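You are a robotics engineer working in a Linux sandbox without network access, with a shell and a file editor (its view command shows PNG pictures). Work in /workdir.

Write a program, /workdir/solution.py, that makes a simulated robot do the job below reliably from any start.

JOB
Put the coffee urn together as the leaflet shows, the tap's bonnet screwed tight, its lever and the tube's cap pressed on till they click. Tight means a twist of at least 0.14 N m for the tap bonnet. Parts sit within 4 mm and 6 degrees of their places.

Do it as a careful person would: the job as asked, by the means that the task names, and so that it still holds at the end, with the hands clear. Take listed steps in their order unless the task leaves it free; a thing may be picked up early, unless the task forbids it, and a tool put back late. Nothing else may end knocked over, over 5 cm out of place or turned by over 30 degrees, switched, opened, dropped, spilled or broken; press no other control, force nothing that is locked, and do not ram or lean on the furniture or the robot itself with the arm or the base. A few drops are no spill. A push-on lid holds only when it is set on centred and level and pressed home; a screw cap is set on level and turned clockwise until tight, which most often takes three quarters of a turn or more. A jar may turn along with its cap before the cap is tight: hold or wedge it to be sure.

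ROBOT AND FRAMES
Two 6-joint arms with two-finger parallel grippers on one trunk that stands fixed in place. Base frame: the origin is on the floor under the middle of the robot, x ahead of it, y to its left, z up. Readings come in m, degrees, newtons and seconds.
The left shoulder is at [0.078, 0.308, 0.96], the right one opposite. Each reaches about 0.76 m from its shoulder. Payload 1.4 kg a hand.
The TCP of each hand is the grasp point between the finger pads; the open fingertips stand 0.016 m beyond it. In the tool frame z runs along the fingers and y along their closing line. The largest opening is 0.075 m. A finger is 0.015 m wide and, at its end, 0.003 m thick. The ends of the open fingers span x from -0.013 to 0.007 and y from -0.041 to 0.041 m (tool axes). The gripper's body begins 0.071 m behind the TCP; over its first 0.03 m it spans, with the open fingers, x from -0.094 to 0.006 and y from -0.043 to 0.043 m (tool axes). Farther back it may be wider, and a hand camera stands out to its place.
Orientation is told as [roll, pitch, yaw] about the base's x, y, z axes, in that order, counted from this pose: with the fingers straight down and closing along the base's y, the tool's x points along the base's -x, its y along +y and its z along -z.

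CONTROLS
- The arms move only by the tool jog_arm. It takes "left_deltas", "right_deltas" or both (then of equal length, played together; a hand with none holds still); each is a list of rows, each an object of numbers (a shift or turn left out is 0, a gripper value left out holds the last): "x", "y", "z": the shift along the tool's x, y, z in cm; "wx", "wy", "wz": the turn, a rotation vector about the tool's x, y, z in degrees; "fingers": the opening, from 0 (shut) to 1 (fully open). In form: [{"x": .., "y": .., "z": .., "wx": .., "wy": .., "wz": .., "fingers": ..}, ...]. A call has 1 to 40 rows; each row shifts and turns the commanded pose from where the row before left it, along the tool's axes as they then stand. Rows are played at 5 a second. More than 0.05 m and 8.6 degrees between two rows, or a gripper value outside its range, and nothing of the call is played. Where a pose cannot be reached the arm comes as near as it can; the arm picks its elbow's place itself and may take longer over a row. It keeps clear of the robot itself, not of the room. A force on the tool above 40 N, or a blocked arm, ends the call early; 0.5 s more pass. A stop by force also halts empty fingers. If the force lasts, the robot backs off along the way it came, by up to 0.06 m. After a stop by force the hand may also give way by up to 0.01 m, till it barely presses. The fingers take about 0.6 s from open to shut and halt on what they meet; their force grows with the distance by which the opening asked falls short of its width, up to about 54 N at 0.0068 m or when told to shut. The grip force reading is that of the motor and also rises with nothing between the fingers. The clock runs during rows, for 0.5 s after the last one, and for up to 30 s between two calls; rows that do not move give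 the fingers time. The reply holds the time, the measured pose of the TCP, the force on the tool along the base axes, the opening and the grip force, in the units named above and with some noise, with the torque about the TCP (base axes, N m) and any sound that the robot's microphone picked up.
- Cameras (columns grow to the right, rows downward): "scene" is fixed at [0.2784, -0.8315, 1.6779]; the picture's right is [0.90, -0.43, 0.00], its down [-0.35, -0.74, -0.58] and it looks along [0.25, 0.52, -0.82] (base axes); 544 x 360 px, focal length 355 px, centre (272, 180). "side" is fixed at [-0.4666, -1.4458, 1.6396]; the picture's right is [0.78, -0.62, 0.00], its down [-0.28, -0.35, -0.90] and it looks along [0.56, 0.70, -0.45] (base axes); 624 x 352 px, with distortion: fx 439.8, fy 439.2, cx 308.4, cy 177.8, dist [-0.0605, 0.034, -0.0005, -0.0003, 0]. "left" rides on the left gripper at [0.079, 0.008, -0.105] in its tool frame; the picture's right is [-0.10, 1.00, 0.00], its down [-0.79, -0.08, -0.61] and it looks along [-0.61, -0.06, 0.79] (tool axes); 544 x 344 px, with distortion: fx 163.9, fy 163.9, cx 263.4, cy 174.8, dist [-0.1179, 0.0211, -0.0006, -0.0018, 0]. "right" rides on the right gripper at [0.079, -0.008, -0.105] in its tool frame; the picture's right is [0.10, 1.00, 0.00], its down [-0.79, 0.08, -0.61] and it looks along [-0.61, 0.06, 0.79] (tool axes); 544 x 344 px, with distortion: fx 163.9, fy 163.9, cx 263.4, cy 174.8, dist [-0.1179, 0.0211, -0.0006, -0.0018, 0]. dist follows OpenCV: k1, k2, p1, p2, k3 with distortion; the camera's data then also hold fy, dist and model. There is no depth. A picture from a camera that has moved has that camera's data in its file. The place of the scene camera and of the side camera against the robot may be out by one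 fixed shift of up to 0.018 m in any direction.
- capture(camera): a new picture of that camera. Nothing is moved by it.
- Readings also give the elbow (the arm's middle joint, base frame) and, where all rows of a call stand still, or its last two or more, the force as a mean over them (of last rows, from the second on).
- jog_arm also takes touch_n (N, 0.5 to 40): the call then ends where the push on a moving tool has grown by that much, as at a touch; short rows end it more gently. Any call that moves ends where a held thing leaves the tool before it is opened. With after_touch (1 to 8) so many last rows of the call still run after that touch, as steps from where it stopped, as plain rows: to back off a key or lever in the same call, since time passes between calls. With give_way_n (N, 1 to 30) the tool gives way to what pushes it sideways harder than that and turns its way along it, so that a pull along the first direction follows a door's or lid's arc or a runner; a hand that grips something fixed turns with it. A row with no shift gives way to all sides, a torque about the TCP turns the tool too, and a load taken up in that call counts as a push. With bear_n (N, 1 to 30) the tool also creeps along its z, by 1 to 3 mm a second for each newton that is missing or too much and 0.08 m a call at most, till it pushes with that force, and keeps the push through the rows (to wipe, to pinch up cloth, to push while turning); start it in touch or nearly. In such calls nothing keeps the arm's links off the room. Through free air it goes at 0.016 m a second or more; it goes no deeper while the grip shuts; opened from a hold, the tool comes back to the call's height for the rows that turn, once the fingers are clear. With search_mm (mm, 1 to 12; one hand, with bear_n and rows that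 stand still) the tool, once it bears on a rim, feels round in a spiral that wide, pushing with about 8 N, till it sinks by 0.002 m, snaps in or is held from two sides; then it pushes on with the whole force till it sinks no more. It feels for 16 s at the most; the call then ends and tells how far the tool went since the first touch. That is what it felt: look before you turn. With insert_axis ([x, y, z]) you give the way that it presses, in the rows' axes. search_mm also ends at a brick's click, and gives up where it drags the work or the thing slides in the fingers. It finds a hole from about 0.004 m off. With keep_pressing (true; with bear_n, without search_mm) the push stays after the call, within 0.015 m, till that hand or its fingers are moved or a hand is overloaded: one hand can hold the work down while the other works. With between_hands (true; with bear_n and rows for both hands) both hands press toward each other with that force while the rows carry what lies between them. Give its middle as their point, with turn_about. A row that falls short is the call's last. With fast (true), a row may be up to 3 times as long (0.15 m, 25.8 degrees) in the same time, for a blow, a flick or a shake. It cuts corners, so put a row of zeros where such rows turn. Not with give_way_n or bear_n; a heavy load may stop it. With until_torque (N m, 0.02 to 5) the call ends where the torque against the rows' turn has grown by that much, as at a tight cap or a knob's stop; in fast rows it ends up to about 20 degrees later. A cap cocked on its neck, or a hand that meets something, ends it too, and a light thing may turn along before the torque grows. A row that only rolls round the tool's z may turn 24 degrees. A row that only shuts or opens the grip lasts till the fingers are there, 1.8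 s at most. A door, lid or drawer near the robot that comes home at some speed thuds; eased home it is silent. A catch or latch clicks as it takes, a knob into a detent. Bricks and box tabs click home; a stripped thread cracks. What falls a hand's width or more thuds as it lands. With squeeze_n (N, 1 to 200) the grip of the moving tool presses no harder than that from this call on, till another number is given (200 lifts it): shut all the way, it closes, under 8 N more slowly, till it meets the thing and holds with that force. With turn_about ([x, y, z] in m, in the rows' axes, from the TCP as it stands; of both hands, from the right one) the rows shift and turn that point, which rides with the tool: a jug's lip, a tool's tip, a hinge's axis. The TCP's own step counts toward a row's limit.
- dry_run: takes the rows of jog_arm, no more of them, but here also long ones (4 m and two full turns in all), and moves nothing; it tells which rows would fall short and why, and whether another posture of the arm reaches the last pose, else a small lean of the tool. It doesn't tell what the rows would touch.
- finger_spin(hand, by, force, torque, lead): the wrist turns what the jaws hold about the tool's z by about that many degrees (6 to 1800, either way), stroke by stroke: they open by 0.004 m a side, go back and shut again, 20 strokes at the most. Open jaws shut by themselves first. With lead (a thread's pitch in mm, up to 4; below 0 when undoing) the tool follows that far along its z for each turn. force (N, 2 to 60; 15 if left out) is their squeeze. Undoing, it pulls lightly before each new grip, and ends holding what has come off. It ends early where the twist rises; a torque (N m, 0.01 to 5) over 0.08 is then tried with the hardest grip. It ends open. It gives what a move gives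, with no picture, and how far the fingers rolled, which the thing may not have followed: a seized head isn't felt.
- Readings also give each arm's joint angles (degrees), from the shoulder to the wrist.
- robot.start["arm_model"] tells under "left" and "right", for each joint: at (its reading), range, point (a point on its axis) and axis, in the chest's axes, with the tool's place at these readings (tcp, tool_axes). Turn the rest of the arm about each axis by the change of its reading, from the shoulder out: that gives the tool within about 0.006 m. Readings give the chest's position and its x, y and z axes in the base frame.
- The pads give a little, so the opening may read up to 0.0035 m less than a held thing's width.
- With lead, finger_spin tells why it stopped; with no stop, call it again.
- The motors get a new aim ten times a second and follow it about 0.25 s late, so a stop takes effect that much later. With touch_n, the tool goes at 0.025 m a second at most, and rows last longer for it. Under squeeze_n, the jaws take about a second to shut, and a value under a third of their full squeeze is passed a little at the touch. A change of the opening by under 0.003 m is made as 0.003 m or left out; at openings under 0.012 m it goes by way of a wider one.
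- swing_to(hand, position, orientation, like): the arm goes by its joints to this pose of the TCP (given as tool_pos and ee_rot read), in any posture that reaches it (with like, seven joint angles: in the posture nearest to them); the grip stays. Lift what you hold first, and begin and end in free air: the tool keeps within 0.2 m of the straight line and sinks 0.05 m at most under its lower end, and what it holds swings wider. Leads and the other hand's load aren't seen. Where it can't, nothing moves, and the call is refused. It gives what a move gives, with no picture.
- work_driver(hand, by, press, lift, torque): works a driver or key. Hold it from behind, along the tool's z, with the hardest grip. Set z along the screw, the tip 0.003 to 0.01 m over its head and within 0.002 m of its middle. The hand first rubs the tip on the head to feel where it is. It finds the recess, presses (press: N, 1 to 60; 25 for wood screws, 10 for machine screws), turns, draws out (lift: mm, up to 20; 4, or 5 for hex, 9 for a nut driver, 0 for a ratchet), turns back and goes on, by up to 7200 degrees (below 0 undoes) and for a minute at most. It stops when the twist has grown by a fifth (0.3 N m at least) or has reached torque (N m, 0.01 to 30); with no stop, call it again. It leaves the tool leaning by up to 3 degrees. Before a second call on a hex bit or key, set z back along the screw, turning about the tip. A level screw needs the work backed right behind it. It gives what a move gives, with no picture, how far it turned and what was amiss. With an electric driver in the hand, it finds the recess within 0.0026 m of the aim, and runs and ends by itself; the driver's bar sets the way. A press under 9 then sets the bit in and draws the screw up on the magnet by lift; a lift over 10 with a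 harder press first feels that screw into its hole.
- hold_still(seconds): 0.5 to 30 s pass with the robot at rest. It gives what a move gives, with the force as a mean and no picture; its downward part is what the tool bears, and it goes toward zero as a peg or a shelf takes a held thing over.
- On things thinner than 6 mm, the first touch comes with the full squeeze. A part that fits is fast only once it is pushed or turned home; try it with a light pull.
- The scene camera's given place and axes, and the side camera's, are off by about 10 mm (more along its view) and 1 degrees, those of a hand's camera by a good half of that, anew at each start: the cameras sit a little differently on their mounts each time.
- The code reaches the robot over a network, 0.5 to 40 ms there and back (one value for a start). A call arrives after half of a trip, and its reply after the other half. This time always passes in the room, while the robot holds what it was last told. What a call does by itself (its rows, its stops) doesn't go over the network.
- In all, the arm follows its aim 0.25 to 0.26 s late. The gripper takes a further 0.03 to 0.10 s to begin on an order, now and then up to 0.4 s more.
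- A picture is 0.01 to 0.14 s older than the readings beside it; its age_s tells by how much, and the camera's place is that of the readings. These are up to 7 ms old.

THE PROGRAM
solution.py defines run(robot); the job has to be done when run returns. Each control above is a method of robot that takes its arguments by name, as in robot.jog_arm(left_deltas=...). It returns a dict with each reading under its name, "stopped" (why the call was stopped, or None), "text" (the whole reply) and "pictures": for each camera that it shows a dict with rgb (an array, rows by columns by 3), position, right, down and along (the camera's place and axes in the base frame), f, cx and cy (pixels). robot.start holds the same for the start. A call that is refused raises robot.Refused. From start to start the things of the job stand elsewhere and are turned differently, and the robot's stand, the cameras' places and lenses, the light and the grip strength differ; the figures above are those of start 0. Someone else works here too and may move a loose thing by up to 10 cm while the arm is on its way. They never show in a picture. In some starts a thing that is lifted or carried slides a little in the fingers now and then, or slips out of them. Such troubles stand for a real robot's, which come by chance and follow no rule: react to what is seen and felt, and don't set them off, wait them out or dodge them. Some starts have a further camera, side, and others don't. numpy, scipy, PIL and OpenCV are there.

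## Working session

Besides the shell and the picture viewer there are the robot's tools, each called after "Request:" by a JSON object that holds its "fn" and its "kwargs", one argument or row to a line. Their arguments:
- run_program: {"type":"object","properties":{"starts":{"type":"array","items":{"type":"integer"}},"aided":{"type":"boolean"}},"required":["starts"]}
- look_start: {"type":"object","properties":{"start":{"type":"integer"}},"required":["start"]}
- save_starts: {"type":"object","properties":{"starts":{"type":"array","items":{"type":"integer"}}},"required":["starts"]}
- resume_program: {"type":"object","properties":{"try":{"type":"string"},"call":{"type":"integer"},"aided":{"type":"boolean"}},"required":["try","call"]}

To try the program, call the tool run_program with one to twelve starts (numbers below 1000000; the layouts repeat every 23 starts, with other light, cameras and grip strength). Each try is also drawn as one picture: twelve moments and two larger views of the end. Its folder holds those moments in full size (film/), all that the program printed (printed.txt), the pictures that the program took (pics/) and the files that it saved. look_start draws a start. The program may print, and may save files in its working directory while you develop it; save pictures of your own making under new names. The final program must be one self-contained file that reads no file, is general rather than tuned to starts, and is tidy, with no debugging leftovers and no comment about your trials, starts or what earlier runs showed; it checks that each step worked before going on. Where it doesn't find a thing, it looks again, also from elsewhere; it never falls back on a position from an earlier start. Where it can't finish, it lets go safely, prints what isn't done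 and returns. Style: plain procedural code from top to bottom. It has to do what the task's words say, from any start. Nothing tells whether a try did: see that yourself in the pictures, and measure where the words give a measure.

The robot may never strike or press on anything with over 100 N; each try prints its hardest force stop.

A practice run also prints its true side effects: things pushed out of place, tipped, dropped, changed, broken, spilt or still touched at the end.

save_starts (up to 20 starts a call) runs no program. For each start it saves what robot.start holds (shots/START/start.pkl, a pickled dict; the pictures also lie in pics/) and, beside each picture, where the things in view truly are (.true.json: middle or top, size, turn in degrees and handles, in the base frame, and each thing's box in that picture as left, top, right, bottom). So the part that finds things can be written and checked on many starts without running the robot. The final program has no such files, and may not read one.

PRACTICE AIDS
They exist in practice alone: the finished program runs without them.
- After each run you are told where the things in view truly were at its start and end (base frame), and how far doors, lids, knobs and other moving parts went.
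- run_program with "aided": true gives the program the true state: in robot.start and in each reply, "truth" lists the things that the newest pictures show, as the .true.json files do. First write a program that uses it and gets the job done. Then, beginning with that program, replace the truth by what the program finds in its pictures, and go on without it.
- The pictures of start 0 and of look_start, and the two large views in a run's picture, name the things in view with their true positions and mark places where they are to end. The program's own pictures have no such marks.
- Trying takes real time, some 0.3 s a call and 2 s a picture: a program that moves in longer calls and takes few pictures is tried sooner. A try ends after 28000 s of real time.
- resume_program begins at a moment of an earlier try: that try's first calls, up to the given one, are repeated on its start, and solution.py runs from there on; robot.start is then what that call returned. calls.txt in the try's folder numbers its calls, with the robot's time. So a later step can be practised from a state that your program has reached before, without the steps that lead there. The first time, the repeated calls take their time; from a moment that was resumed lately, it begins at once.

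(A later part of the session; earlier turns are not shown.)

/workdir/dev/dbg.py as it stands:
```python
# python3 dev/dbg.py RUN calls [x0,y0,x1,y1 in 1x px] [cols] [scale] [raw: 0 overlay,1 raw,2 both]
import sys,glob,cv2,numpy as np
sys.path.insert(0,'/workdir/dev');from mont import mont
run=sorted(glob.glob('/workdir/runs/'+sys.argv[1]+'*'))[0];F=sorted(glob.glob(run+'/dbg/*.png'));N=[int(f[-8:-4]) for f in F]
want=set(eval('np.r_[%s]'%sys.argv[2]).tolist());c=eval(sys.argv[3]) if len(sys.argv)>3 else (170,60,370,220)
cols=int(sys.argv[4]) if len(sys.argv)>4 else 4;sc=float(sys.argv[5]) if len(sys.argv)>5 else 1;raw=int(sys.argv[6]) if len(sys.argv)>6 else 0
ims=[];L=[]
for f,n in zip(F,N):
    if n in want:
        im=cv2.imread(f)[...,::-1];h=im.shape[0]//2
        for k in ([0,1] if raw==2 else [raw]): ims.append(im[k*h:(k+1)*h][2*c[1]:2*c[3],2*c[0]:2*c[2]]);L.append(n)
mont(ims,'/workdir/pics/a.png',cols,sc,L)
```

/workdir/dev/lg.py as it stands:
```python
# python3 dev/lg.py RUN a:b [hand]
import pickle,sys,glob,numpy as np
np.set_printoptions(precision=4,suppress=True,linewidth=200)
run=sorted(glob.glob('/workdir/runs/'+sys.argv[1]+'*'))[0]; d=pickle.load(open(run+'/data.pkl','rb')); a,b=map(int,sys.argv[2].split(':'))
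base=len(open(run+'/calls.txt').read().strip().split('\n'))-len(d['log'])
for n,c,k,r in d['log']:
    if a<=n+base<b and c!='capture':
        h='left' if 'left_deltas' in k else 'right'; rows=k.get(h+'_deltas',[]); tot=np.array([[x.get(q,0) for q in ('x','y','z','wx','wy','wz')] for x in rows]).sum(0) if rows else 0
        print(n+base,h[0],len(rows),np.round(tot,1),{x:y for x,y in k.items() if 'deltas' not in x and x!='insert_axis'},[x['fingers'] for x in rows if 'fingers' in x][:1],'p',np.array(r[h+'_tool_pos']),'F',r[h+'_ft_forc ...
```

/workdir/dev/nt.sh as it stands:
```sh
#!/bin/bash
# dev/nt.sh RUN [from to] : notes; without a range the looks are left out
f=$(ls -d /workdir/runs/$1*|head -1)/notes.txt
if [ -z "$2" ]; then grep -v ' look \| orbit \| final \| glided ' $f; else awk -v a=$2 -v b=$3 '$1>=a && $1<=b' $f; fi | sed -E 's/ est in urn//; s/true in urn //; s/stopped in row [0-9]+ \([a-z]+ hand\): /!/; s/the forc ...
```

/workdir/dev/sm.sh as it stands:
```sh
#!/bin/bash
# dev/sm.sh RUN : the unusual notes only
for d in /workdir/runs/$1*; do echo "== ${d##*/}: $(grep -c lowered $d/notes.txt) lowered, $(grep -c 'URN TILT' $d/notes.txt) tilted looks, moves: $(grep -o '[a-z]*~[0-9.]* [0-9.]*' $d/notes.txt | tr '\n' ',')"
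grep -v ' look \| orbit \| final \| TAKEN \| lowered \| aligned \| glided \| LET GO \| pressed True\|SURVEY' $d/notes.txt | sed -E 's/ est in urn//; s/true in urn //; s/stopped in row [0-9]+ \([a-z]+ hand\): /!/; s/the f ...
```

Request:
{"fn": "run_program", "kwargs": {
  "starts": [2,9,14,15,16,17,18,19,20,21,33,24],
  "aided": true
}}

```text
start 2: the program ran to its end; ended at 856 s after 579 calls; force stops 0; side effects: none; picture: runs/047_start2/film.png
truly, at the start (base frame, m): coffee urn middle [0.633, 0.112, 0.87], turned -84.0 degrees; tap plunger middle [0.434, 0.339, 0.789], turned -99.0 degrees; tap spring middle [0.425, 0.284, 0.77], turned -99.0 degrees; sight tube middle [0.407, 0.171, 0.831], turned -99.0 degrees; pump stem middle [0.41, -0.375, 0.835], turned -125.0 degrees; coffee basket middle [0.612, -0.175, 0.775], turned -85.0 degrees; spreader plate middle [0.56, -0.378, 0.748], turned -108.0 degrees; urn lid middle [0.678, 0.407, 0.764], turned -78.0 degrees; tap bonnet middle [0.451, 0.44, 0.749], turned 171.0 degrees; tap lever middle [0.416, 0.227, 0.788], turned -99.0 degrees; tube cap middle [0.429, 0.0, 0.752], turned 105.0 degrees; tap parts board middle [0.421, 0.255, 0.756], turned -99.0 degrees
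truly, at the end (base frame, m): coffee urn middle [0.505, 0.012, 0.87], turned -116.0 degrees; tap plunger middle [0.395, 0.066, 0.845], turned -136.0 degrees; sight tube middle [0.437, -0.065, 0.91], turned -125.0 degrees; pump stem middle [0.543, -0.007, 0.885], turned -61.0 degrees; coffee basket middle [0.543, -0.008, 0.937], turned -100.0 degrees; spreader plate middle [0.543, -0.007, 0.972], turned -44.0 degrees; urn lid middle [0.543, -0.006, 1.015], turned -123.0 degrees; tap bonnet middle [0.395, 0.065, 0.851], turned 115.0 degrees; tap lever middle [0.395, 0.066, 0.887], turned -115.0 degrees; tube cap middle [0.436, -0.065, 0.99], turned 160.0 degrees
The urn is put together.

start 9: the program ran to its end; ended at 801 s after 555 calls; force stops 0; side effects: none; picture: runs/047_start9/film.png
truly, at the start (base frame, m): coffee urn middle [0.644, -0.012, 0.87], turned -15.0 degrees; tap plunger middle [0.453, 0.37, 0.789], turned -110.0 degrees; tap spring middle [0.434, 0.318, 0.77], turned -110.0 degrees; sight tube middle [0.395, 0.21, 0.831], turned -110.0 degrees; pump stem middle [0.336, -0.242, 0.835], turned 37.0 degrees; coffee basket middle [0.648, -0.383, 0.775], turned -74.0 degrees; spreader plate middle [0.414, -0.503, 0.748], turned -67.0 degrees; urn lid middle [0.712, 0.324, 0.764], turned -103.0 degrees; tap bonnet middle [0.431, -0.114, 0.749], turned 150.0 degrees; tap lever middle [0.414, 0.263, 0.788], turned -110.0 degrees; tube cap middle [0.49, -0.232, 0.752], turned 117.0 degrees; tap parts board middle [0.424, 0.29, 0.756], turned -110.0 degrees
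truly, at the end (base frame, m): coffee urn middle [0.494, -0.015, 0.87], turned -70.0 degrees; tap plunger middle [0.378, -0.058, 0.845], turned -172.0 degrees; tap spring middle [0.378, -0.057, 0.844], turned -88.0 degrees; sight tube middle [0.501, -0.119, 0.91], turned -149.0 degrees; pump stem middle [0.534, -0.001, 0.885], turned 63.0 degrees; coffee basket middle [0.535, -0.001, 0.937], turned -34.0 degrees; spreader plate middle [0.535, 0.0, 0.972], turned -28.0 degrees; urn lid middle [0.535, 0.0, 1.015], turned -133.0 degrees; tap bonnet middle [0.379, -0.057, 0.851], turned 150.0 degrees; tap lever middle [0.378, -0.058, 0.887], turned -69.0 degrees; tube cap middle [0.501, -0.118, 0.99], turned 107.0 degrees
Setback: the right hand was stopped: stopped in row 4 (right hand): the held thing left the tool; the commanded pose is now the measured one
Setback: the spreader plate has slipped out of the right hand
The urn is put together.

start 14: the program ran to its end; ended at 850 s after 578 calls; force stops 0; side effects: none; picture: runs/047_start14/film.png
truly, at the start (base frame, m): coffee urn middle [0.745, 0.12, 0.87], turned 10.0 degrees; tap plunger middle [0.482, 0.38, 0.789], turned -90.0 degrees; tap spring middle [0.482, 0.325, 0.77], turned -90.0 degrees; sight tube middle [0.483, 0.21, 0.831], turned -90.0 degrees; pump stem middle [0.477, -0.176, 0.835], turned -147.0 degrees; coffee basket middle [0.676, -0.229, 0.775], turned -71.0 degrees; spreader plate middle [0.452, -0.347, 0.748], turned -86.0 degrees; urn lid middle [0.738, 0.436, 0.764], turned -30.0 degrees; tap bonnet middle [0.451, 0.107, 0.749], turned 116.0 degrees; tap lever middle [0.483, 0.267, 0.788], turned -90.0 degrees; tube cap middle [0.421, 0.032, 0.752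], turned -72.0 degrees; tap parts board middle [0.482, 0.295, 0.756], turned -90.0 degrees
truly, at the end (base frame, m): coffee urn middle [0.479, -0.003, 0.87], turned -90.0 degrees; tap plunger middle [0.356, -0.003, 0.845], turned -142.0 degrees; sight tube middle [0.45, -0.103, 0.91], turned -100.0 degrees; pump stem middle [0.521, -0.003, 0.885], turned -147.0 degrees; coffee basket middle [0.52, -0.003, 0.937], turned -61.0 degrees; spreader plate middle [0.521, -0.003, 0.972], turned -56.0 degrees; urn lid middle [0.522, -0.003, 1.015], turned -70.0 degrees; tap bonnet middle [0.357, -0.003, 0.851], turned 96.0 degrees; tap lever middle [0.356, -0.003, 0.887], turned -89.0 degrees; tube cap middle [0.451, -0.103, 0.99], turned -13.0 degrees
The urn is put together.

start 15: the program ran to its end; ended at 911 s after 630 calls; force stops 0; side effects: none; picture: runs/047_start15/film.png
truly, at the start (base frame, m): coffee urn middle [0.702, -0.042, 0.87], turned 92.0 degrees; tap plunger middle [0.45, 0.307, 0.789], turned -59.0 degrees; tap spring middle [0.478, 0.26, 0.77], turned -59.0 degrees; sight tube middle [0.537, 0.161, 0.831], turned -59.0 degrees; pump stem middle [0.475, -0.316, 0.835], turned 147.0 degrees; coffee basket middle [0.693, -0.329, 0.775], turned 67.0 degrees; spreader plate middle [0.55, -0.522, 0.748], turned 93.0 degrees; urn lid middle [0.749, 0.234, 0.764], turned 107.0 degrees; tap bonnet middle [0.491, -0.118, 0.749], turned 111.0 degrees; tap lever middle [0.508, 0.21, 0.788], turned -59.0 degrees; tube cap middle [0.5, -0.04, 0.752], turned -57.0 degrees; tap parts board middle [0.493, 0.234, 0.756], turned -59.0 degrees
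truly, at the end (base frame, m): coffee urn middle [0.507, -0.042, 0.87], turned -135.0 degrees; tap plunger middle [0.42, 0.045, 0.845], turned -95.0 degrees; sight tube middle [0.416, -0.092, 0.91], turned -95.0 degrees; pump stem middle [0.536, -0.072, 0.885], turned 179.0 degrees; coffee basket middle [0.536, -0.072, 0.937], turned 112.0 degrees; spreader plate middle [0.537, -0.072, 0.972], turned 148.0 degrees; urn lid middle [0.537, -0.072, 1.015], turned 82.0 degrees; tap bonnet middle [0.419, 0.044, 0.851], turned 131.0 degrees; tap lever middle [0.42, 0.045, 0.887], turned -135.0 degrees; tube cap middle [0.417, -0.092, 0.99], turned -61.0 degrees
The urn is put together.

start 16: the program ran to its end; ended at 764 s after 529 calls; force stops 0; side effects: none; picture: runs/047_start16/film.png
truly, at the start (base frame, m): coffee urn middle [0.63, -0.061, 0.87], turned -88.0 degrees; tap plunger middle [0.431, 0.322, 0.789], turned -98.0 degrees; tap spring middle [0.423, 0.268, 0.77], turned -98.0 degrees; sight tube middle [0.406, 0.154, 0.831], turned -98.0 degrees; pump stem middle [0.456, -0.338, 0.835], turned 176.0 degrees; coffee basket middle [0.583, -0.345, 0.775], turned 0.0 degrees; spreader plate middle [0.473, -0.579, 0.748], turned 16.0 degrees; urn lid middle [0.66, 0.272, 0.764], turned -104.0 degrees; tap bonnet middle [0.405, -0.037, 0.749], turned 164.0 degrees; tap lever middle [0.414, 0.21, 0.788], turned -98.0 degrees; tube cap middle [0.379, -0.206, 0.752], turned -132.0 degrees; tap parts board middle [0.418, 0.238, 0.756], turned -98.0 degrees
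truly, at the end (base frame, m): coffee urn middle [0.525, -0.022, 0.87], turned -116.0 degrees; tap plunger middle [0.414, 0.033, 0.845], turned -138.0 degrees; tap spring middle [0.414, 0.033, 0.844], turned -73.0 degrees; sight tube middle [0.455, -0.099, 0.91], turned -126.0 degrees; pump stem middle [0.562, -0.041, 0.885], turned -120.0 degrees; coffee basket middle [0.562, -0.042, 0.937], turned 8.0 degrees; spreader plate middle [0.562, -0.041, 0.972], turned 107.0 degrees; urn lid middle [0.562, -0.041, 1.015], turned -118.0 degrees; tap bonnet middle [0.415, 0.033, 0.851], turned 131.0 degrees; tap lever middle [0.414, 0.033, 0.887], turned -115.0 degrees; tube cap middle [0.455, -0.098, 0.99], turned -118.0 degrees
Setback: the left arm was stopped: stopped in row 9 (left hand): the held thing left the tool; the commanded pose is now the measured one
Setback: the urn lid has slipped out of the left hand
The urn is put together.

start 17: the program ran to its end; ended at 1428 s after 919 calls; force stops 0; side effects: none; picture: runs/047_start17/film.png
truly, at the start (base frame, m): coffee urn middle [0.692, -0.068, 0.87], turned 72.0 degrees; tap plunger middle [0.469, 0.329, 0.789], turned -90.0 degrees; tap spring middle [0.469, 0.274, 0.77], turned -90.0 degrees; sight tube middle [0.468, 0.159, 0.831], turned -90.0 degrees; pump stem middle [0.448, -0.324, 0.835], turned 116.0 degrees; coffee basket middle [0.648, -0.327, 0.775], turned -93.0 degrees; spreader plate middle [0.51, -0.514, 0.748], turned -32.0 degrees; urn lid middle [0.653, 0.224, 0.764], turned 80.0 degrees; tap bonnet middle [0.455, 0.087, 0.749], turned 92.0 degrees; tap lever middle [0.468, 0.216, 0.788], turned -90.0 degrees; tube cap middle [0.421, -0.095, 0.752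], turned -62.0 degrees; tap parts board middle [0.468, 0.244, 0.756], turned -90.0 degrees
truly, at the end (base frame, m): coffee urn middle [0.468, -0.071, 0.87], turned -133.0 degrees; tap plunger middle [0.378, 0.014, 0.845], turned -56.0 degrees; sight tube middle [0.379, -0.124, 0.91], turned -93.0 degrees; pump stem middle [0.498, -0.1, 0.885], turned 150.0 degrees; coffee basket middle [0.498, -0.1, 0.937], turned -56.0 degrees; spreader plate middle [0.499, -0.1, 0.972], turned 14.0 degrees; urn lid middle [0.498, -0.098, 1.015], turned 77.0 degrees; tap bonnet middle [0.378, 0.013, 0.851], turned 63.0 degrees; tap lever middle [0.378, 0.014, 0.887], turned -132.0 degrees; tube cap middle [0.379, -0.124, 0.99], turned -56.0 degrees
Setback: the tap bonnet is not where it was
Setback: the tap bonnet is not where it was
Setback: the tap bonnet is not where it was
Setback: the tap bonnet is not where it was
The urn is put together.

start 18: the program ran to its end; ended at 752 s after 513 calls; force stops 0; side effects: none; picture: runs/047_start18/film.png
truly, at the start (base frame, m): coffee urn middle [0.599, 0.055, 0.87], turned -97.0 degrees; tap plunger middle [0.401, 0.397, 0.789], turned -92.0 degrees; tap spring middle [0.399, 0.342, 0.77], turned -92.0 degrees; sight tube middle [0.394, 0.227, 0.831], turned -92.0 degrees; pump stem middle [0.605, -0.381, 0.835], turned 54.0 degrees; coffee basket middle [0.625, -0.209, 0.775], turned 30.0 degrees; spreader plate middle [0.429, -0.224, 0.748], turned 177.0 degrees; urn lid middle [0.709, 0.364, 0.764], turned 26.0 degrees; tap bonnet middle [0.496, 0.377, 0.749], turned -167.0 degrees; tap lever middle [0.396, 0.284, 0.788], turned -92.0 degrees; tube cap middle [0.391, -0.045, 0.752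], turned -22.0 degrees; tap parts board middle [0.397, 0.312, 0.756], turned -92.0 degrees
truly, at the end (base frame, m): coffee urn middle [0.464, 0.035, 0.87], turned -91.0 degrees; tap plunger middle [0.342, 0.038, 0.845], turned -148.0 degrees; sight tube middle [0.434, -0.063, 0.91], turned -120.0 degrees; pump stem middle [0.506, 0.035, 0.885], turned 84.0 degrees; coffee basket middle [0.507, 0.035, 0.937], turned 52.0 degrees; spreader plate middle [0.507, 0.035, 0.972], turned -158.0 degrees; urn lid middle [0.507, 0.036, 1.015], turned -19.0 degrees; tap bonnet middle [0.342, 0.037, 0.851], turned 175.0 degrees; tap lever middle [0.342, 0.038, 0.887], turned -91.0 degrees; tube cap middle [0.434, -0.064, 0.99], turned -7.0 degrees; tap parts board middle [0.397, 0.313, 0.756], turned -92.0 degrees
Setback: the right hand was stopped: stopped in row 4 (right hand): the held thing left the tool; the commanded pose is now the measured one
Setback: the coffee basket has slipped out of the right hand
The urn is put together.

start 19: the program ran to its end; ended at 738 s after 518 calls; force stops 0; side effects: none; picture: runs/047_start19/film.png
truly, at the start (base frame, m): coffee urn middle [0.765, 0.002, 0.87], turned -176.0 degrees; tap plunger middle [0.475, 0.34, 0.789], turned -97.0 degrees; tap spring middle [0.468, 0.286, 0.77], turned -97.0 degrees; sight tube middle [0.453, 0.172, 0.831], turned -97.0 degrees; pump stem middle [0.521, -0.102, 0.835], turned 3.0 degrees; coffee basket middle [0.749, -0.237, 0.775], turned 179.0 degrees; spreader plate middle [0.543, -0.531, 0.748], turned 61.0 degrees; urn lid middle [0.676, 0.377, 0.764], turned -72.0 degrees; tap bonnet middle [0.489, 0.07, 0.749], turned -41.0 degrees; tap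 lever middle [0.461, 0.228, 0.788], turned -97.0 degrees; tube cap middle [0.443, -0.187, 0.752], turned -153.0 degrees; tap parts board middle [0.464, 0.256, 0.756], turned -97.0 degrees
truly, at the end (base frame, m): coffee urn middle [0.514, -0.039, 0.87], turned -136.0 degrees; tap plunger middle [0.429, 0.05, 0.845], turned -136.0 degrees; tap spring middle [0.429, 0.05, 0.844], turned -97.0 degrees; sight tube middle [0.423, -0.088, 0.91], turned -113.0 degrees; pump stem middle [0.543, -0.069, 0.885], turned 17.0 degrees; coffee basket middle [0.542, -0.068, 0.937], turned 162.0 degrees; spreader plate middle [0.543, -0.068, 0.972], turned 125.0 degrees; urn lid middle [0.542, -0.068, 1.015], turned -99.0 degrees; tap bonnet middle [0.428, 0.049, 0.851], turned -23.0 degrees; tap lever middle [0.429, 0.05, 0.887], turned -126.0 degrees; tube cap middle [0.423, -0.087, 0.99], turned -159.0 degrees
The urn is put together.

start 20: the program ran to its end; ended at 726 s after 499 calls; force stops 0; side effects: none; picture: runs/047_start20/film.png
truly, at the start (base frame, m): coffee urn middle [0.686, -0.051, 0.87], turned -2.0 degrees; tap plunger middle [0.396, 0.301, 0.789], turned -69.0 degrees; tap spring middle [0.416, 0.25, 0.77], turned -69.0 degrees; sight tube middle [0.458, 0.143, 0.831], turned -69.0 degrees; pump stem middle [0.415, -0.267, 0.835], turned 164.0 degrees; coffee basket middle [0.624, -0.296, 0.775], turned 18.0 degrees; spreader plate middle [0.561, -0.52, 0.748], turned -83.0 degrees; urn lid middle [0.692, 0.301, 0.764], turned -99.0 degrees; tap bonnet middle [0.367, 0.069, 0.749], turned -84.0 degrees; tap lever middle [0.437, 0.196, 0.788], turned -69.0 degrees; tube cap middle [0.478, -0.204, 0.752], turned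 -98.0 degrees; tap parts board middle [0.427, 0.222, 0.756], turned -69.0 degrees
truly, at the end (base frame, m): coffee urn middle [0.521, -0.034, 0.87], turned -58.0 degrees; tap plunger middle [0.418, -0.1, 0.845], turned -120.0 degrees; tap spring middle [0.418, -0.099, 0.844], turned -111.0 degrees; sight tube middle [0.55, -0.132, 0.91], turned -68.0 degrees; pump stem middle [0.557, -0.011, 0.885], turned -173.0 degrees; coffee basket middle [0.557, -0.011, 0.937], turned 50.0 degrees; spreader plate middle [0.557, -0.011, 0.972], turned -31.0 degrees; urn lid middle [0.557, -0.01, 1.015], turned -137.0 degrees; tap bonnet middle [0.418, -0.1, 0.851], turned -95.0 degrees; tap lever middle [0.418, -0.1, 0.887], turned -58.0 degrees; tube cap middle [0.55, -0.133, 0.99], turned -55.0 degrees
The urn is put together.

start 21: the program ran to its end; ended at 747 s after 517 calls; force stops 0; side effects: none; picture: runs/047_start21/film.png
truly, at the start (base frame, m): coffee urn middle [0.583, -0.102, 0.87], turned -83.0 degrees; tap plunger middle [0.366, 0.252, 0.789], turned -89.0 degrees; tap spring middle [0.367, 0.197, 0.77], turned -89.0 degrees; sight tube middle [0.369, 0.082, 0.831], turned -89.0 degrees; pump stem middle [0.344, -0.273, 0.835], turned 27.0 degrees; coffee basket middle [0.604, -0.374, 0.775], turned -91.0 degrees; spreader plate middle [0.429, -0.541, 0.748], turned -81.0 degrees; urn lid middle [0.651, 0.167, 0.764], turned 89.0 degrees; tap bonnet middle [0.457, 0.359, 0.749], turned -88.0 degrees; tap lever middle [0.368, 0.139, 0.788], turned -89.0 degrees; tube cap middle [0.373, -0.11, 0.752], turned 47.0 degrees; tap parts board middle [0.367, 0.167, 0.756], turned -89.0 degrees
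truly, at the end (base frame, m): coffee urn middle [0.5, -0.048, 0.87], turned -103.0 degrees; tap plunger middle [0.38, -0.02, 0.845], turned -105.0 degrees; sight tube middle [0.45, -0.139, 0.91], turned -122.0 degrees; pump stem middle [0.54, -0.057, 0.885], turned 43.0 degrees; coffee basket middle [0.541, -0.058, 0.937], turned -75.0 degrees; spreader plate middle [0.541, -0.058, 0.972], turned -35.0 degrees; urn lid middle [0.542, -0.057, 1.015], turned 66.0 degrees; tap bonnet middle [0.381, -0.02, 0.851], turned -135.0 degrees; tap lever middle [0.38, -0.02, 0.887], turned -103.0 degrees; tube cap middle [0.45, -0.138, 0.99], turned 54.0 degrees
Setback: the tube cap is not where it was
The urn is put together.

start 33: the program ran to its end; ended at 886 s after 614 calls; force stops 0; side effects: none; picture: runs/047_start33/film.png
truly, at the start (base frame, m): coffee urn middle [0.662, -0.1, 0.87], turned -94.0 degrees; tap plunger middle [0.461, 0.192, 0.789], turned -90.0 degrees; tap spring middle [0.461, 0.137, 0.77], turned -90.0 degrees; sight tube middle [0.462, 0.022, 0.831], turned -90.0 degrees; pump stem middle [0.394, -0.271, 0.835], turned 127.0 degrees; coffee basket middle [0.571, -0.327, 0.775], turned 2.0 degrees; spreader plate middle [0.496, -0.535, 0.748], turned 176.0 degrees; urn lid middle [0.723, 0.232, 0.764], turned -112.0 degrees; tap bonnet middle [0.492, 0.301, 0.749], turned -42.0 degrees; tap lever middle [0.462, 0.079, 0.788], turned -90.0 degrees; tube cap middle [0.41, -0.129, 0.752], turned -64.0 degrees; tap parts board middle [0.462, 0.107, 0.756], turned -90.0 degrees
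truly, at the end (base frame, m): coffee urn middle [0.445, -0.15, 0.87], turned -64.0 degrees; tap plunger middle [0.334, -0.204, 0.845], turned -91.0 degrees; sight tube middle [0.462, -0.252, 0.91], turned -76.0 degrees; pump stem middle [0.484, -0.131, 0.885], turned 173.0 degrees; coffee basket middle [0.484, -0.131, 0.937], turned 55.0 degrees; spreader plate middle [0.484, -0.131, 0.972], turned -111.0 degrees; urn lid middle [0.483, -0.13, 1.015], turned -156.0 degrees; tap bonnet middle [0.335, -0.204, 0.851], turned -33.0 degrees; tap lever middle [0.334, -0.204, 0.887], turned -60.0 degrees; tube cap middle [0.463, -0.252, 0.99], turned -57.0 degrees
Setback: the tap plunger is not where it was
The urn is put together.

start 24: the program ran to its end; ended at 678 s after 477 calls; force stops 0; side effects: none; picture: runs/047_start24/film.png
truly, at the start (base frame, m): coffee urn middle [0.681, 0.04, 0.87], turned 173.0 degrees; tap plunger middle [0.41, 0.359, 0.789], turned -70.0 degrees; tap spring middle [0.428, 0.307, 0.77], turned -70.0 degrees; sight tube middle [0.467, 0.199, 0.831], turned -70.0 degrees; pump stem middle [0.603, -0.175, 0.835], turned 36.0 degrees; coffee basket middle [0.686, -0.365, 0.775], turned -1.0 degrees; spreader plate middle [0.494, -0.385, 0.748], turned 46.0 degrees; urn lid middle [0.653, 0.388, 0.764], turned -162.0 degrees; tap bonnet middle [0.427, -0.027, 0.749], turned -24.0 degrees; tap lever middle [0.448, 0.253, 0.788], turned -70.0 degrees; tube cap middle [0.368, -0.243, 0.752], turned -64.0 degrees; tap parts board middle [0.439, 0.279, 0.756], turned -70.0 degrees
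truly, at the end (base frame, m): coffee urn middle [0.529, 0.072, 0.87], turned 164.0 degrees; tap plunger middle [0.562, 0.19, 0.845], turned -115.0 degrees; tap spring middle [0.562, 0.189, 0.844], turned -76.0 degrees; sight tube middle [0.441, 0.126, 0.91], turned -86.0 degrees; pump stem middle [0.517, 0.031, 0.885], turned 61.0 degrees; coffee basket middle [0.517, 0.031, 0.937], turned 43.0 degrees; spreader plate middle [0.517, 0.032, 0.972], turned 91.0 degrees; urn lid middle [0.516, 0.031, 1.015], turned 162.0 degrees; tap bonnet middle [0.562, 0.19, 0.851], turned -52.0 degrees; tap lever middle [0.562, 0.19, 0.887], turned -16.0 degrees; tube cap middle [0.441, 0.126, 0.99], turned -30.0 degrees
The urn is put together.
```

```bash
cd /workdir; cp -r src /tmp/src_047; W=250 dev/sm.sh 047 | grep -v 'SEATED\|HAULED\|FIND urn' | head -70
```

```text
== 047_start14: 17 lowered, 0 tilted looks, moves: urn~0.79 0.83,
578 850s END [] real 2120
== 047_start15: 17 lowered, 0 tilted looks, moves: urn~0.65 0.73,urn~0.84 0.90,urn~0.86 0.88,urn~0.76 0.87,urn~0.71 0.84,urn~0.69 0.74,urn~0.76 0.84,basket~0.85 0.88,urn~0.86 0.90,urn~0.66 0.75,urn~0.60 0.66,urn~0.72 0.76,lid~0.60 0.67,
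630 911s END [] real 2194
== 047_start16: 16 lowered, 0 tilted looks, moves: urn~0.78 0.85,urn~0.78 0.82,urn~0.80 0.84,urn~0.50 0.64,urn~0.61 0.65,lid~0.84 0.86,
284 441s FIND spreader plate [0.471 -0.575] -> (([0.470, -0.575, 0.74 ]), 0) true (([0.473, -0.579, 0.74 ]), 16, 0)
472 678s TROUBLE the left arm was stopped: !the held thing left the tool; the commanded pose is now the measured one ['put_in', 'travel'] ['F [-0.8, 0.9, -1.6] w 0.0 stopped in row 9 (left hand): the held thing left ', 'F [0.7, 0.3, -0.6] w 47.8 stop
474 680s TROUBLE the urn lid has slipped out of the left hand ['check_hold'] ['F [0.0, 0.5, -0.7] w 50.9 ', 'F [1.0, 1.0, 0.0] w 47.8 '] [('urn lid', [0.696, 0.277, 0.764], 0, -102.0)]
495 711s RECOVER urn lid True 0.95(0.697 0.277 0.764 t0 b-176) others ['0.95(0.697 0.277 0.764 t0 b-177)', '0.95(0.697 0.277 0.764 t0 b-176)', '0.95(0.697 0.277 0.764 t0 b-175)'] true ([0.696, 0.277, 0.764], 0, -102.0) 9s
529 764s END [] real 1883
== 047_start17: 23 lowered, 0 tilted looks, moves: urn~0.67 0.79,urn~0.72 0.85,urn~0.74 0.83,urn~0.60 0.69,urn~0.62 0.65,basket~0.86 0.86,urn~0.61 0.66,urn~0.44 0.64,urn~0.57 0.66,lid~0.59 0.62,
263 369s TROUBLE the bonnet is not where it was ['fetch', 'set_aside', 'set_down', 'expect', 'lose'] ['F [1.0, -1.1, -0.3] w 58.2 ', 'F [0.3, -0.1, -0.3] w 13.9 '] [('bonnet', [0.448, 0.085, 0.749], 0, 93.0)]
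305 454s RECOVER bonnet True 0.97(0.441 0.080 0.749 t0 b24) others ['0.97(0.441 0.080 0.749 t0 b26)', '0.97(0.441 0.080 0.749 t0 b24)', '0.97(0.441 0.080 0.749 t0 b19)'] true ([0.448, 0.085, 0.749], 0, 93.0) 101s
311 470s TROUBLE the bonnet is not where it was ['fetch', 'set_aside', 'take', 'approach', 'expect', 'lose'] ['F [-1.8, 0.7, 2.0] w 58.9 ', 'F [0.0, -1.6, 1.6] w 13.9 '] [('bonnet', [0.448, 0.085, 0.749], 0, 93.0)]
354 558s RECOVER bonnet True 0.97(0.441 0.080 0.749 t0 b6) others ['0.97(0.441 0.080 0.749 t0 b6)', '0.97(0.441 0.080 0.749 t0 b5)', '0.97(0.441 0.080 0.749 t0 b4)'] true ([0.448, 0.085, 0.749], 0, 93.0) 105s
360 574s TROUBLE the bonnet is not where it was ['fetch', 'set_aside', 'take', 'approach', 'expect', 'lose'] ['F [-2.5, 0.3, 0.8] w 58.9 ', 'F [0.8, -1.5, 1.0] w 13.9 '] [('bonnet', [0.448, 0.085, 0.749], 0, 93.0)]
401 660s RECOVER bonnet True 0.97(0.442 0.079 0.749 t0 b-0) others ['0.97(0.442 0.079 0.749 t0 b21)', '0.97(0.442 0.079 0.749 t0 b0)', '0.97(0.442 0.079 0.749 t0 b-0)'] true ([0.448, 0.085, 0.749], 0, 93.0) 103s
436 705s TROUBLE the bonnet is not where it was ['fetch', 'set_aside', 'set_down', 'expect', 'lose'] ['F [1.1, -0.8, -1.6] w 58.9 ', 'F [0.0, 0.2, 0.2] w 13.9 '] [('bonnet', [0.453, 0.08, 0.749], 0, 85.0)]
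478 791s RECOVER bonnet True 0.97(0.445 0.076 0.749 t0 b-4) others ['0.97(0.445 0.076 0.749 t0 b-4)', '0.97(0.445 0.076 0.749 t0 b-3)', '0.97(0.445 0.076 0.749 t0 b-17)'] true ([0.453, 0.08, 0.749], 0, 85.0) 98s
919 1428s END [] real 2959
== 047_start18: 14 lowered, 0 tilted looks, moves: urn~0.74 0.81,urn~0.69 0.83,urn~0.71 0.76,urn~0.73 0.79,cap~0.68 0.84,urn~0.48 0.65,urn~0.75 0.80,lid~0.23 0.75,
383 581s TROUBLE the right hand was stopped: !the held thing left the tool; the commanded pose is now the measured one ['fetch', 'take', 'glide'] ['F [-0.4, 0.1, 1.0] w 35.7 stopped in row 4 (right hand): the held thing left ', 'F [-1.9, -0.1, -0.7] 
385 583s TROUBLE the basket has slipped out of the right hand ['check_hold'] ['F [0.3, -0.6, 0.2] w 35.7 ', 'F [2.1, 0.0, -0.2] w 34.0 '] [('basket', [0.618, -0.208, 0.775], 0, 29.0)]
406 613s RECOVER basket True 0.85(0.621 -0.212 0.777 t2 b151) others ['0.85(0.621 -0.212 0.777 t2 b151)', '0.85(0.613 -0.215 0.779 t2 b112)', '0.84(0.618 -0.208 0.775 t0 b-117)'] true ([0.618, -0.208, 0.775], 0, 29.0) 8s
513 752s END [] real 1852
== 047_start19: 16 lowered, 0 tilted looks, moves: urn~0.52 0.63,bonnet~0.38 0.68,urn~0.79 0.88,urn~0.58 0.70,urn~0.67 0.71,basket~0.77 0.78,urn~0.55 0.70,lid~0.81 0.83,
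518 738s END [] real 1893
== 047_start2: 15 lowered, 0 tilted looks, moves: urn~0.77 0.83,urn~0.81 0.90,lever~0.83 0.92,cap~0.97 1.00,urn~0.73 0.76,urn~0.76 0.78,
579 856s END [] real 2071
== 047_start20: 15 lowered, 0 tilted looks, moves: bonnet~0.92 0.93,urn~0.80 0.91,urn~0.69 0.76,urn~0.70 0.74,urn~0.45 0.73,urn~0.51 0.62,urn~0.73 0.77,urn~0.78 0.82,lid~0.88 0.89,
499 726s END [] real 1871
== 047_start21: 14 lowered, 0 tilted looks, moves: urn~0.71 0.80,urn~0.69 0.82,urn~0.70 0.82,urn~0.81 0.86,bonnet~0.57 0.70,lever~0.71 0.79,urn~0.89 0.95,urn~0.84 0.91,
301 453s TROUBLE the tube cap is not where it was ['fetch', 'take', 'approach', 'expect', 'lose'] ['F [-0.2, -0.4, -0.6] w 35.7 ', 'F [-0.2, 0.4, 1.2] w 44.9 '] [('tube cap', [0.34, -0.161, 0.752], 0, 47.0)]
341 538s RECOVER tube cap True 0.97(0.336 -0.167 0.752 t0 b-63) others ['0.97(0.337 -0.168 0.752 t0 b-43)', '0.97(0.336 -0.167 0.752 t0 b-64)', '0.97(0.336 -0.167 0.752 t0 b-63)'] true ([0.34, -0.161, 0.752], 0, 47.0) 105s
517 746s END [] real 1880
== 047_start24: 15 lowered, 0 tilted looks, moves: urn~0.64 0.88,urn~0.75 0.82,urn~0.77 0.82,urn~0.75 0.83,urn~0.61 0.63,basket~0.81 0.84,urn~0.71 0.75,
477 678s END [] real 1719
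== 047_start33: 16 lowered, 0 tilted looks, moves: plunger~0.67 0.78,plunger~0.71 0.79,urn~0.74 0.71,plunger~0.75 1.00,urn~0.57 0.82,urn~0.81 0.83,urn~0.57 0.71,urn~0.65 0.72,urn~0.78 0.82,urn~0.73 0.80,urn~0.81 0.88,
64 130s TROUBLE the plunger is not where it was ['fetch', 'take', 'approach', 'expect', 'lose'] ['F [-0.4, 0.7, 1.3] w 24.9 ', 'F [-0.6, 0.4, 0.8] w 13.6 '] [('plunger', [0.461, 0.192, 0.789], 0, -90.0)]
85 160s FIND parts board [0.454 0.109 ] -> (([0.454, 0.109, 0.740]), -90) true (([0.462, 0.107, 0.74 ]), -90, 0)
85 160s RECOVER plunger True 0.75(0.455 0.194 0.789 t0 b166) others ['0.75(0.455 0.194 0.789 t0 b166)', '0.74(0.455 0.194 0.789 t0 b177)', '0.74(0.455 0.194 0.789 t0 b166)'] true ([0.461, 0.192, 0.789], 0, -90.0) 11s
614 886s END [] real 2270
== 047_start9: 16 lowered, 0 tilted looks, moves: urn~0.64 0.68,urn~0.71 0.73,urn~0.75 0.85,urn~0.75 0.79,urn~0.71 0.79,urn~0.82 0.84,urn~0.57 0.65,urn~0.62 0.68,urn~0.62 0.67,
454 661s TROUBLE the right hand was stopped: !the held thing left the tool; the commanded pose is now the measured one ['fetch', 'take', 'glide'] ['F [0.5, 0.8, 1.5] w 35.0 stopped in row 4 (right hand): the held thing left ', 'F [-0.1, 0.8, -0.5] w 
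456 663s TROUBLE the spreader plate has slipped out of the right hand ['check_hold'] ['F [1.2, 0.8, 2.4] w 35.0 ', 'F [0.9, 0.2, -1.1] w 47.5 '] [('spreader plate', [0.411, -0.502, 0.748], 0, -69.0)]
487 717s RECOVER spreader plate True 0.97(0.402 -0.506 0.748 t0 b-55) others ['0.97(0.402 -0.506 0.748 t0 b-57)', '0.97(0.402 -0.506 0.748 t0 b-55)', '0.97(0.402 -0.506 0.748 t0 b-4)'] true ([0.411, -0.502, 0.748], 0, -69.0) 49s
555 801s END [] real 2054
```

View /workdir/runs/047_start17/film.png

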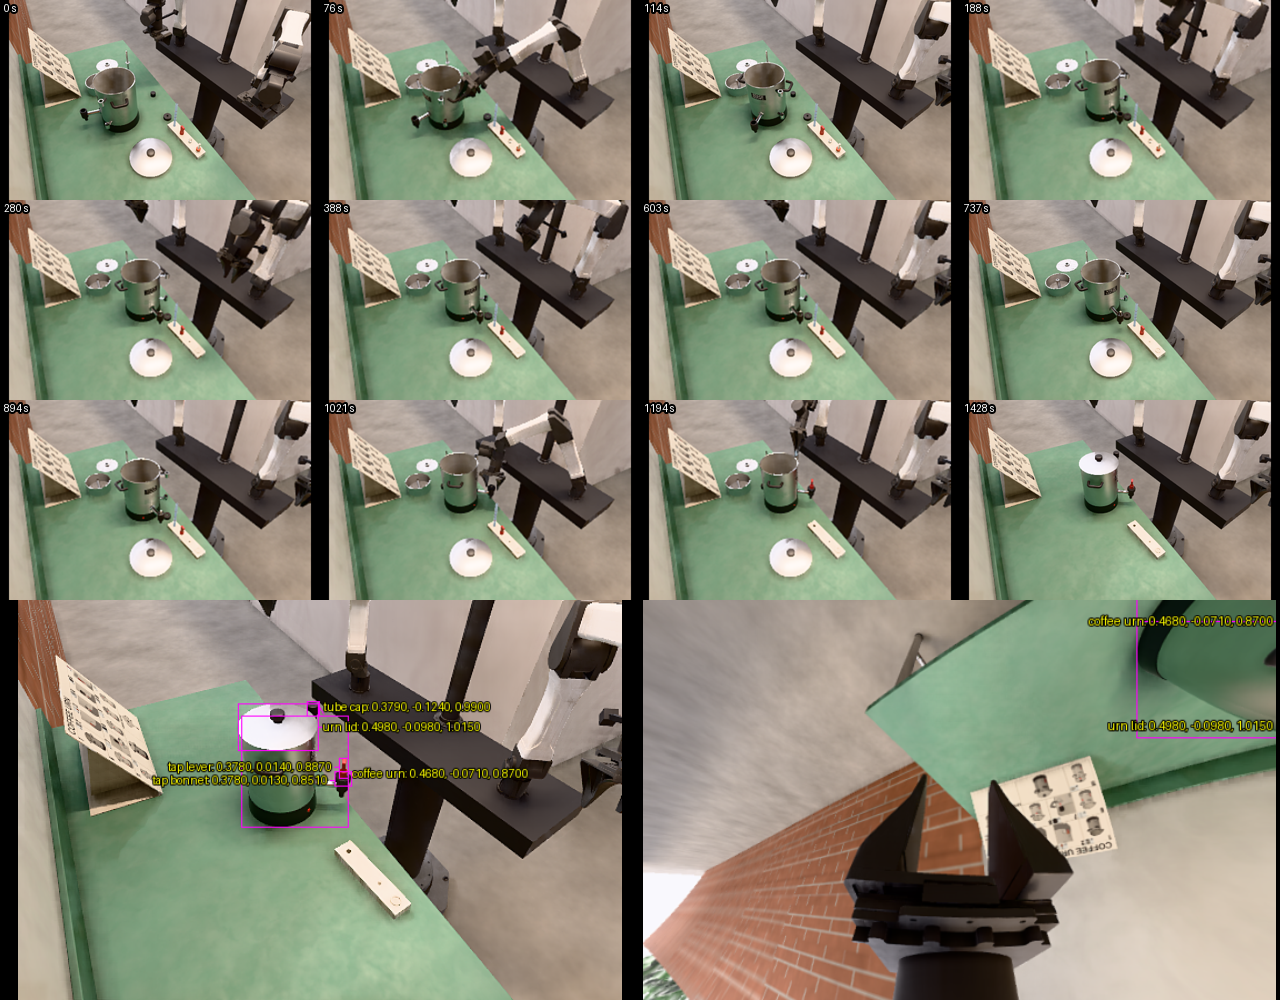

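```bash
cd /workdir && W=150 dev/nt.sh 047_start17 | grep -v 'lowered\|aligned\|SEATED\|RECOVER\|FIND' | sed -n 2,34p; python3 dev/dbg.py 047_start17 "263,311,436" "(170,60,370,220)" 6 0.7 2
```

```text
59 114s HAULED left 0.012 planned [0.591 -0.0621] 41 urn est [0.5905 -0.0696] 38 true [0.597 -0.0618] 38 tilt 0
69 132s TAKEN right pitch 25 tube cap [-159. 83.3 34.4] tilt 0.3 | [-160.6 82. ] z [33. 58.] tilt 0 yaw 170 F [0.3, 0.4, -1.3] w 29.0 
76 144s LET GO tube cap [-171.7 -108. 0.4] tilt 0.2 | [-171.3 -108.8] z [0. 25.] tilt 0 yaw 150
115 202s HAULED right 0.012 planned [0.517 -0.0735] 79 urn est [0.5141 -0.0512] 87 true [0.5215 -0.0448] 88 tilt 0
125 220s TAKEN left pitch 25  plunger [371.8 69.2 57.7] tilt 0.6 | [371.7 67.6] z [56. 110.] tilt 0 yaw 92 F [1.7, 0.1, -1.6] w 7.7 
141 238s LET GO  plunger [165.3 -0.7 78.4] tilt 0.1 | [164.9 0.3] z [78. 132.] tilt 0 yaw 80
157 257s TAKEN left pitch 25  spring [316.2 65.3 56.6] tilt 0.2 | [316.8 64.6] z [55. 72.] tilt 0 yaw 92 F [-0.7, 0.4, -0.7] w 15.7 
172 274s LET GO  spring [166. 0.5 115.5] tilt 0.1 | [165.9 0.3] z [96. 112.] tilt 0 yaw 160
188 294s TAKEN left pitch 50  bonnet [129.1 71.9 34.7] tilt 0.5 | [129.4 72.1] z [33. 51.] tilt 0 yaw -86 F [-0.2, 0.4, -0.4] w 41.3 
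195 302s LET GO  bonnet [126.2 77.1 0.8] tilt 0.8 | [127.2 77. ] z [0. 18.] tilt 0 yaw -86
206 312s TAKEN left pitch 50  bonnet [126.5 77.6 34.1] tilt 0.1 | [128.1 79.1] z [33. 52.] tilt 0 yaw -85 F [0.4, -0.6, -1.2] w 41.3 
211 318s LET GO  bonnet [126. 75.9 -0.5] tilt 0.9 | [126.2 78. ] z [0. 18.] tilt 0 yaw -86
222 328s TAKEN left pitch 50  bonnet [126.2 76.2 33.6] tilt 0.4 | [127.2 77. ] z [33. 51.] tilt 0 yaw -85 F [1.7, 0.6, -1.2] w 41.3 
228 334s LET GO  bonnet [124.7 76.9 -0.3] tilt 0.8 | [126.2 78. ] z [0. 18.] tilt 0 yaw -85
239 345s TAKEN left pitch 50  bonnet [125.7 77.4 32.8] tilt 0.9 | [127.1 79. ] z [33. 51.] tilt 0 yaw -86 F [1.1, -0.6, -2.0] w 41.3 
245 352s LET GO  bonnet [123.4 76.3 -0.8] tilt 1.1 | [126.2 77. ] z [0. 18.] tilt 0 yaw -85
256 362s TAKEN left pitch 50  bonnet [124.9 75.3 33.9] tilt 0.5 | [126.2 77. ] z [33. 51.] tilt 0 yaw -85 F [0.9, -1.4, -1.3] w 41.3 
262 369s LET GO  bonnet [125.8 75.7 -0.6] tilt 1.0 | [127.2 78. ] z [0. 18.] tilt 0 yaw -85
263 369s TROUBLE the  bonnet is not where it was ['fetch', 'set_aside', 'set_down', 'expect', 'lose'] ['F [1.0, -1.1, -0.3] w 58.2 ', 'F [0.3, -0.1, -
311 470s TROUBLE the  bonnet is not where it was ['fetch', 'set_aside', 'take', 'approach', 'expect', 'lose'] ['F [-1.8, 0.7, 2.0] w 58.9 ', 'F [0.0, 
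360 574s TROUBLE the  bonnet is not where it was ['fetch', 'set_aside', 'take', 'approach', 'expect', 'lose'] ['F [-2.5, 0.3, 0.8] w 58.9 ', 'F [0.8, 
412 681s TAKEN left pitch 50  bonnet [125.9 78.4 33.6] tilt 0.4 | [126.1 80. ] z [32. 51.] tilt 0 yaw -85 F [0.7, -0.1, -1.1] w 41.3 
417 686s LET GO  bonnet [124. 76.1 -0.1] tilt 1.1 | [126.2 76. ] z [0. 18.] tilt 0 yaw -85
428 696s TAKEN left pitch 50  bonnet [125.5 77.3 34.6] tilt 0.2 | [125.2 78. ] z [30. 50.] tilt 2 yaw -83 F [-0.3, 0.2, -1.5] w 41.0 
435 705s LET GO  bonnet [122.5 73.9 4.2] tilt 1.4 | [122.3 72.9] z [0. 18.] tilt 0 yaw -93
436 705s TROUBLE the  bonnet is not where it was ['fetch', 'set_aside', 'set_down', 'expect', 'lose'] ['F [1.1, -0.8, -1.6] w 58.9 ', 'F [0.0, 0.2, 0.
511 849s HAULED left 0.012 planned [0.4997 -0.1001] 136 urn est [0.511 -0.0509] 88 true [0.5213 -0.0458] 89 tilt 0
543 903s HAULED left 0.012 planned [0.5006 -0.0989] 137 urn est [0.5112 -0.0521] 89 true [0.5203 -0.0468] 89 tilt 0
582 966s HAULED right 0.012 planned [0.4933 -0.0994] 136 urn est [0.4896 -0.104 ] 137 true [0.4986 -0.0995] 137 tilt 0
592 986s TAKEN left pitch 30  bonnet [156.8 -100.3 33.4] tilt 0.2 | [157.9 -99.6] z [33. 51.] tilt 0 yaw -142 F [0.2, -0.4, -1.1] w 41.0 
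653 1106s LET GO  bonnet [165.8 3.8 102.7] tilt 0.9 | [164.9 -0.1] z [102. 120.] tilt 0 yaw -164
669 1125s TAKEN left pitch 52  lever [237.3 -212.7 57.6] tilt 0.6 | [237.5 -211.3] z [56. 108.] tilt 1 yaw 44 F [0.4, 0.2, -1.7] w 20.0 
686 1143s pressed True  lever [164.5 1. 121.7] tilt 0.1 | [165.7 0.6] z [121. 173.] tilt 1 yaw 1 F [1.2, -0.3, 3.8] w 20.0 
```

View /workdir/pics/a.png

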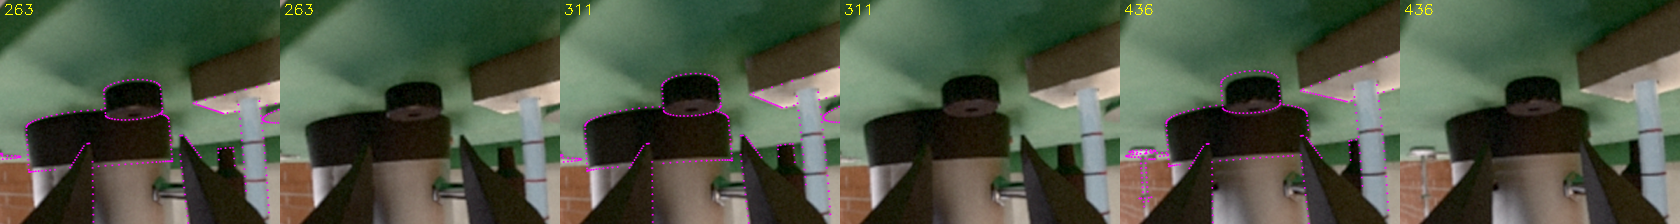

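```bash
cd /workdir && python3 dev/lg.py 047_start17 479:493 | cut -c1-200; python3 dev/lg.py 047_start17 512:526 | cut -c1-200; W=150 dev/nt.sh 047_start17 479 490;  python3 dev/dbg.py 047_start17 "479:488,512:521" "(120,30,420,260)" 4 0.7 0
```

```text
479 r 25 [-19.2 -66.  -10.3  27.2   8.   34.2] {} [] p [ 0.2632 -0.5057  1.1106] F [1.6, -2.5, 2.6] w 0.0139 0.0  
480 l 1 [0 0 0 0 0 0] {} [0.37333333333333335] p [0.2639 0.509  1.1064] F [0.3, 0.2, 1.4] w 0.028 0.1  
481 l 26 [-35.7 -38.7  22.3  38.2 -86.2 135.5] {} [] p [0.3706 0.0412 1.0523] F [1.3, -0.8, -0.3] w 0.028 0.0  
483 l 6 [ 1.7 -5.6  6.9  0.3 -0.9  0.6] {} [] p [ 0.3934 -0.0113  0.9838] F [-0.8, 0.7, 0.7] w 0.028 0.0  
485 l 3 [ 0.7 -2.   2.5  0.1  0.1  0.1] {} [] p [ 0.4057 -0.0345  0.9766] F [-4.2, 4.8, 5.3] w 0.0275 0.0  
486 l 3 [ 0.6 -2.3  0.4  3.2  0.7 -2.2] {} [] p [ 0.4059 -0.038   0.975 ] F [-6.7, 7.5, 9.2] w 0.0272 0.3  
487 l 1 [0 0 0 0 0 0] {'squeeze_n': 50} [0.0] p [ 0.4035 -0.0374  0.9621] F [-5.2, 4.2, 6.8] w 0.0 36.7  
488 l 1 [0 0 0 0 0 0] {} [0.37333333333333335] p [ 0.4067 -0.0381  0.9753] F [-7.4, 8.7, 10.2] w 0.027 0.0  
489 l 4 [-1.   3.8 -4.5  0.   0.  -0. ] {} [] p [ 0.3903 -0.0001  0.9828] F [1.1, -0.8, -0.3] w 0.028 0.1  
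490 l 21 [  10.8   27.1  -20.2  -28.5   65.2 -107.9] {} [] p [0.3507 0.3005 1.1119] F [-2.6, -0.1, -3.3] w 0.028 0.1  
491 l 3 [ 0.1 -0.1  0.1  0.2 -0.6 -0.1] {} [] p [0.3491 0.3006 1.1097] F [0.3, -0.6, 1.3] w 0.028 0.0  
492 r 10 [  0.8  22.9  -0.4 -18.6  -0.1 -41.2] {} [] p [ 0.3516 -0.3001  1.11  ] F [-1.2, -1.0, -1.3] w 0.0139 0.1  
512 l 1 [0 0 0 0 0 0] {} [0.37333333333333335] p [0.265  0.5075 1.1089] F [0.3, -1.0, 0.5] w 0.028 0.0  
513 l 26 [-35.6 -39.1  21.8  38.  -86.3 135.9] {} [] p [0.3635 0.0371 1.0511] F [1.3, -0.4, 0.8] w 0.028 0.1  
515 l 6 [ 2.  -5.3  7.  -0.  -0.1  0.4] {} [] p [ 0.3915 -0.0133  0.9835] F [-0.3, 1.3, -0.1] w 0.028 0.0  
517 l 3 [ 0.7 -1.9  2.6  0.1  0.5 -0.1] {} [] p [ 0.4044 -0.0339  0.9768] F [-3.1, 4.6, 4.3] w 0.0275 0.0  
518 l 3 [ 0.5 -2.3  0.6  3.5  1.1 -1.8] {} [] p [ 0.4061 -0.0408  0.9748] F [-9.4, 10.0, 10.7] w 0.0272 0.1  
519 l 1 [0 0 0 0 0 0] {'squeeze_n': 50} [0.0] p [ 0.4045 -0.0403  0.9623] F [-3.8, 3.1, 5.2] w 0.0 37.0  
520 l 1 [0 0 0 0 0 0] {} [0.37333333333333335] p [ 0.4073 -0.0405  0.9755] F [-6.3, 7.1, 10.4] w 0.027 0.1  
521 l 4 [-1.   3.8 -4.5  0.1  0.  -0. ] {} [] p [ 0.3881 -0.004   0.9842] F [1.1, -1.6, -1.7] w 0.028 0.1  
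522 l 21 [  20.    24.8  -23.2  -26.    68.6 -105.5] {} [] p [0.3514 0.2977 1.1078] F [0.1, -0.1, -1.4] w 0.028 0.1  
523 r 9 [  0.9  22.7  -0.3 -18.2   0.  -41. ] {} [] p [ 0.3521 -0.3023  1.111 ] F [-1.2, 0.2, -1.0] w 0.0139 0.0  
482 809s look left urn~0.67 0.79/175/3 stem 0.92/48/0 plate 0.67/15/0 
484 811s look left urn 0.61/149/1 stem 0.95/41/1 plate 0.93/14/0 
```

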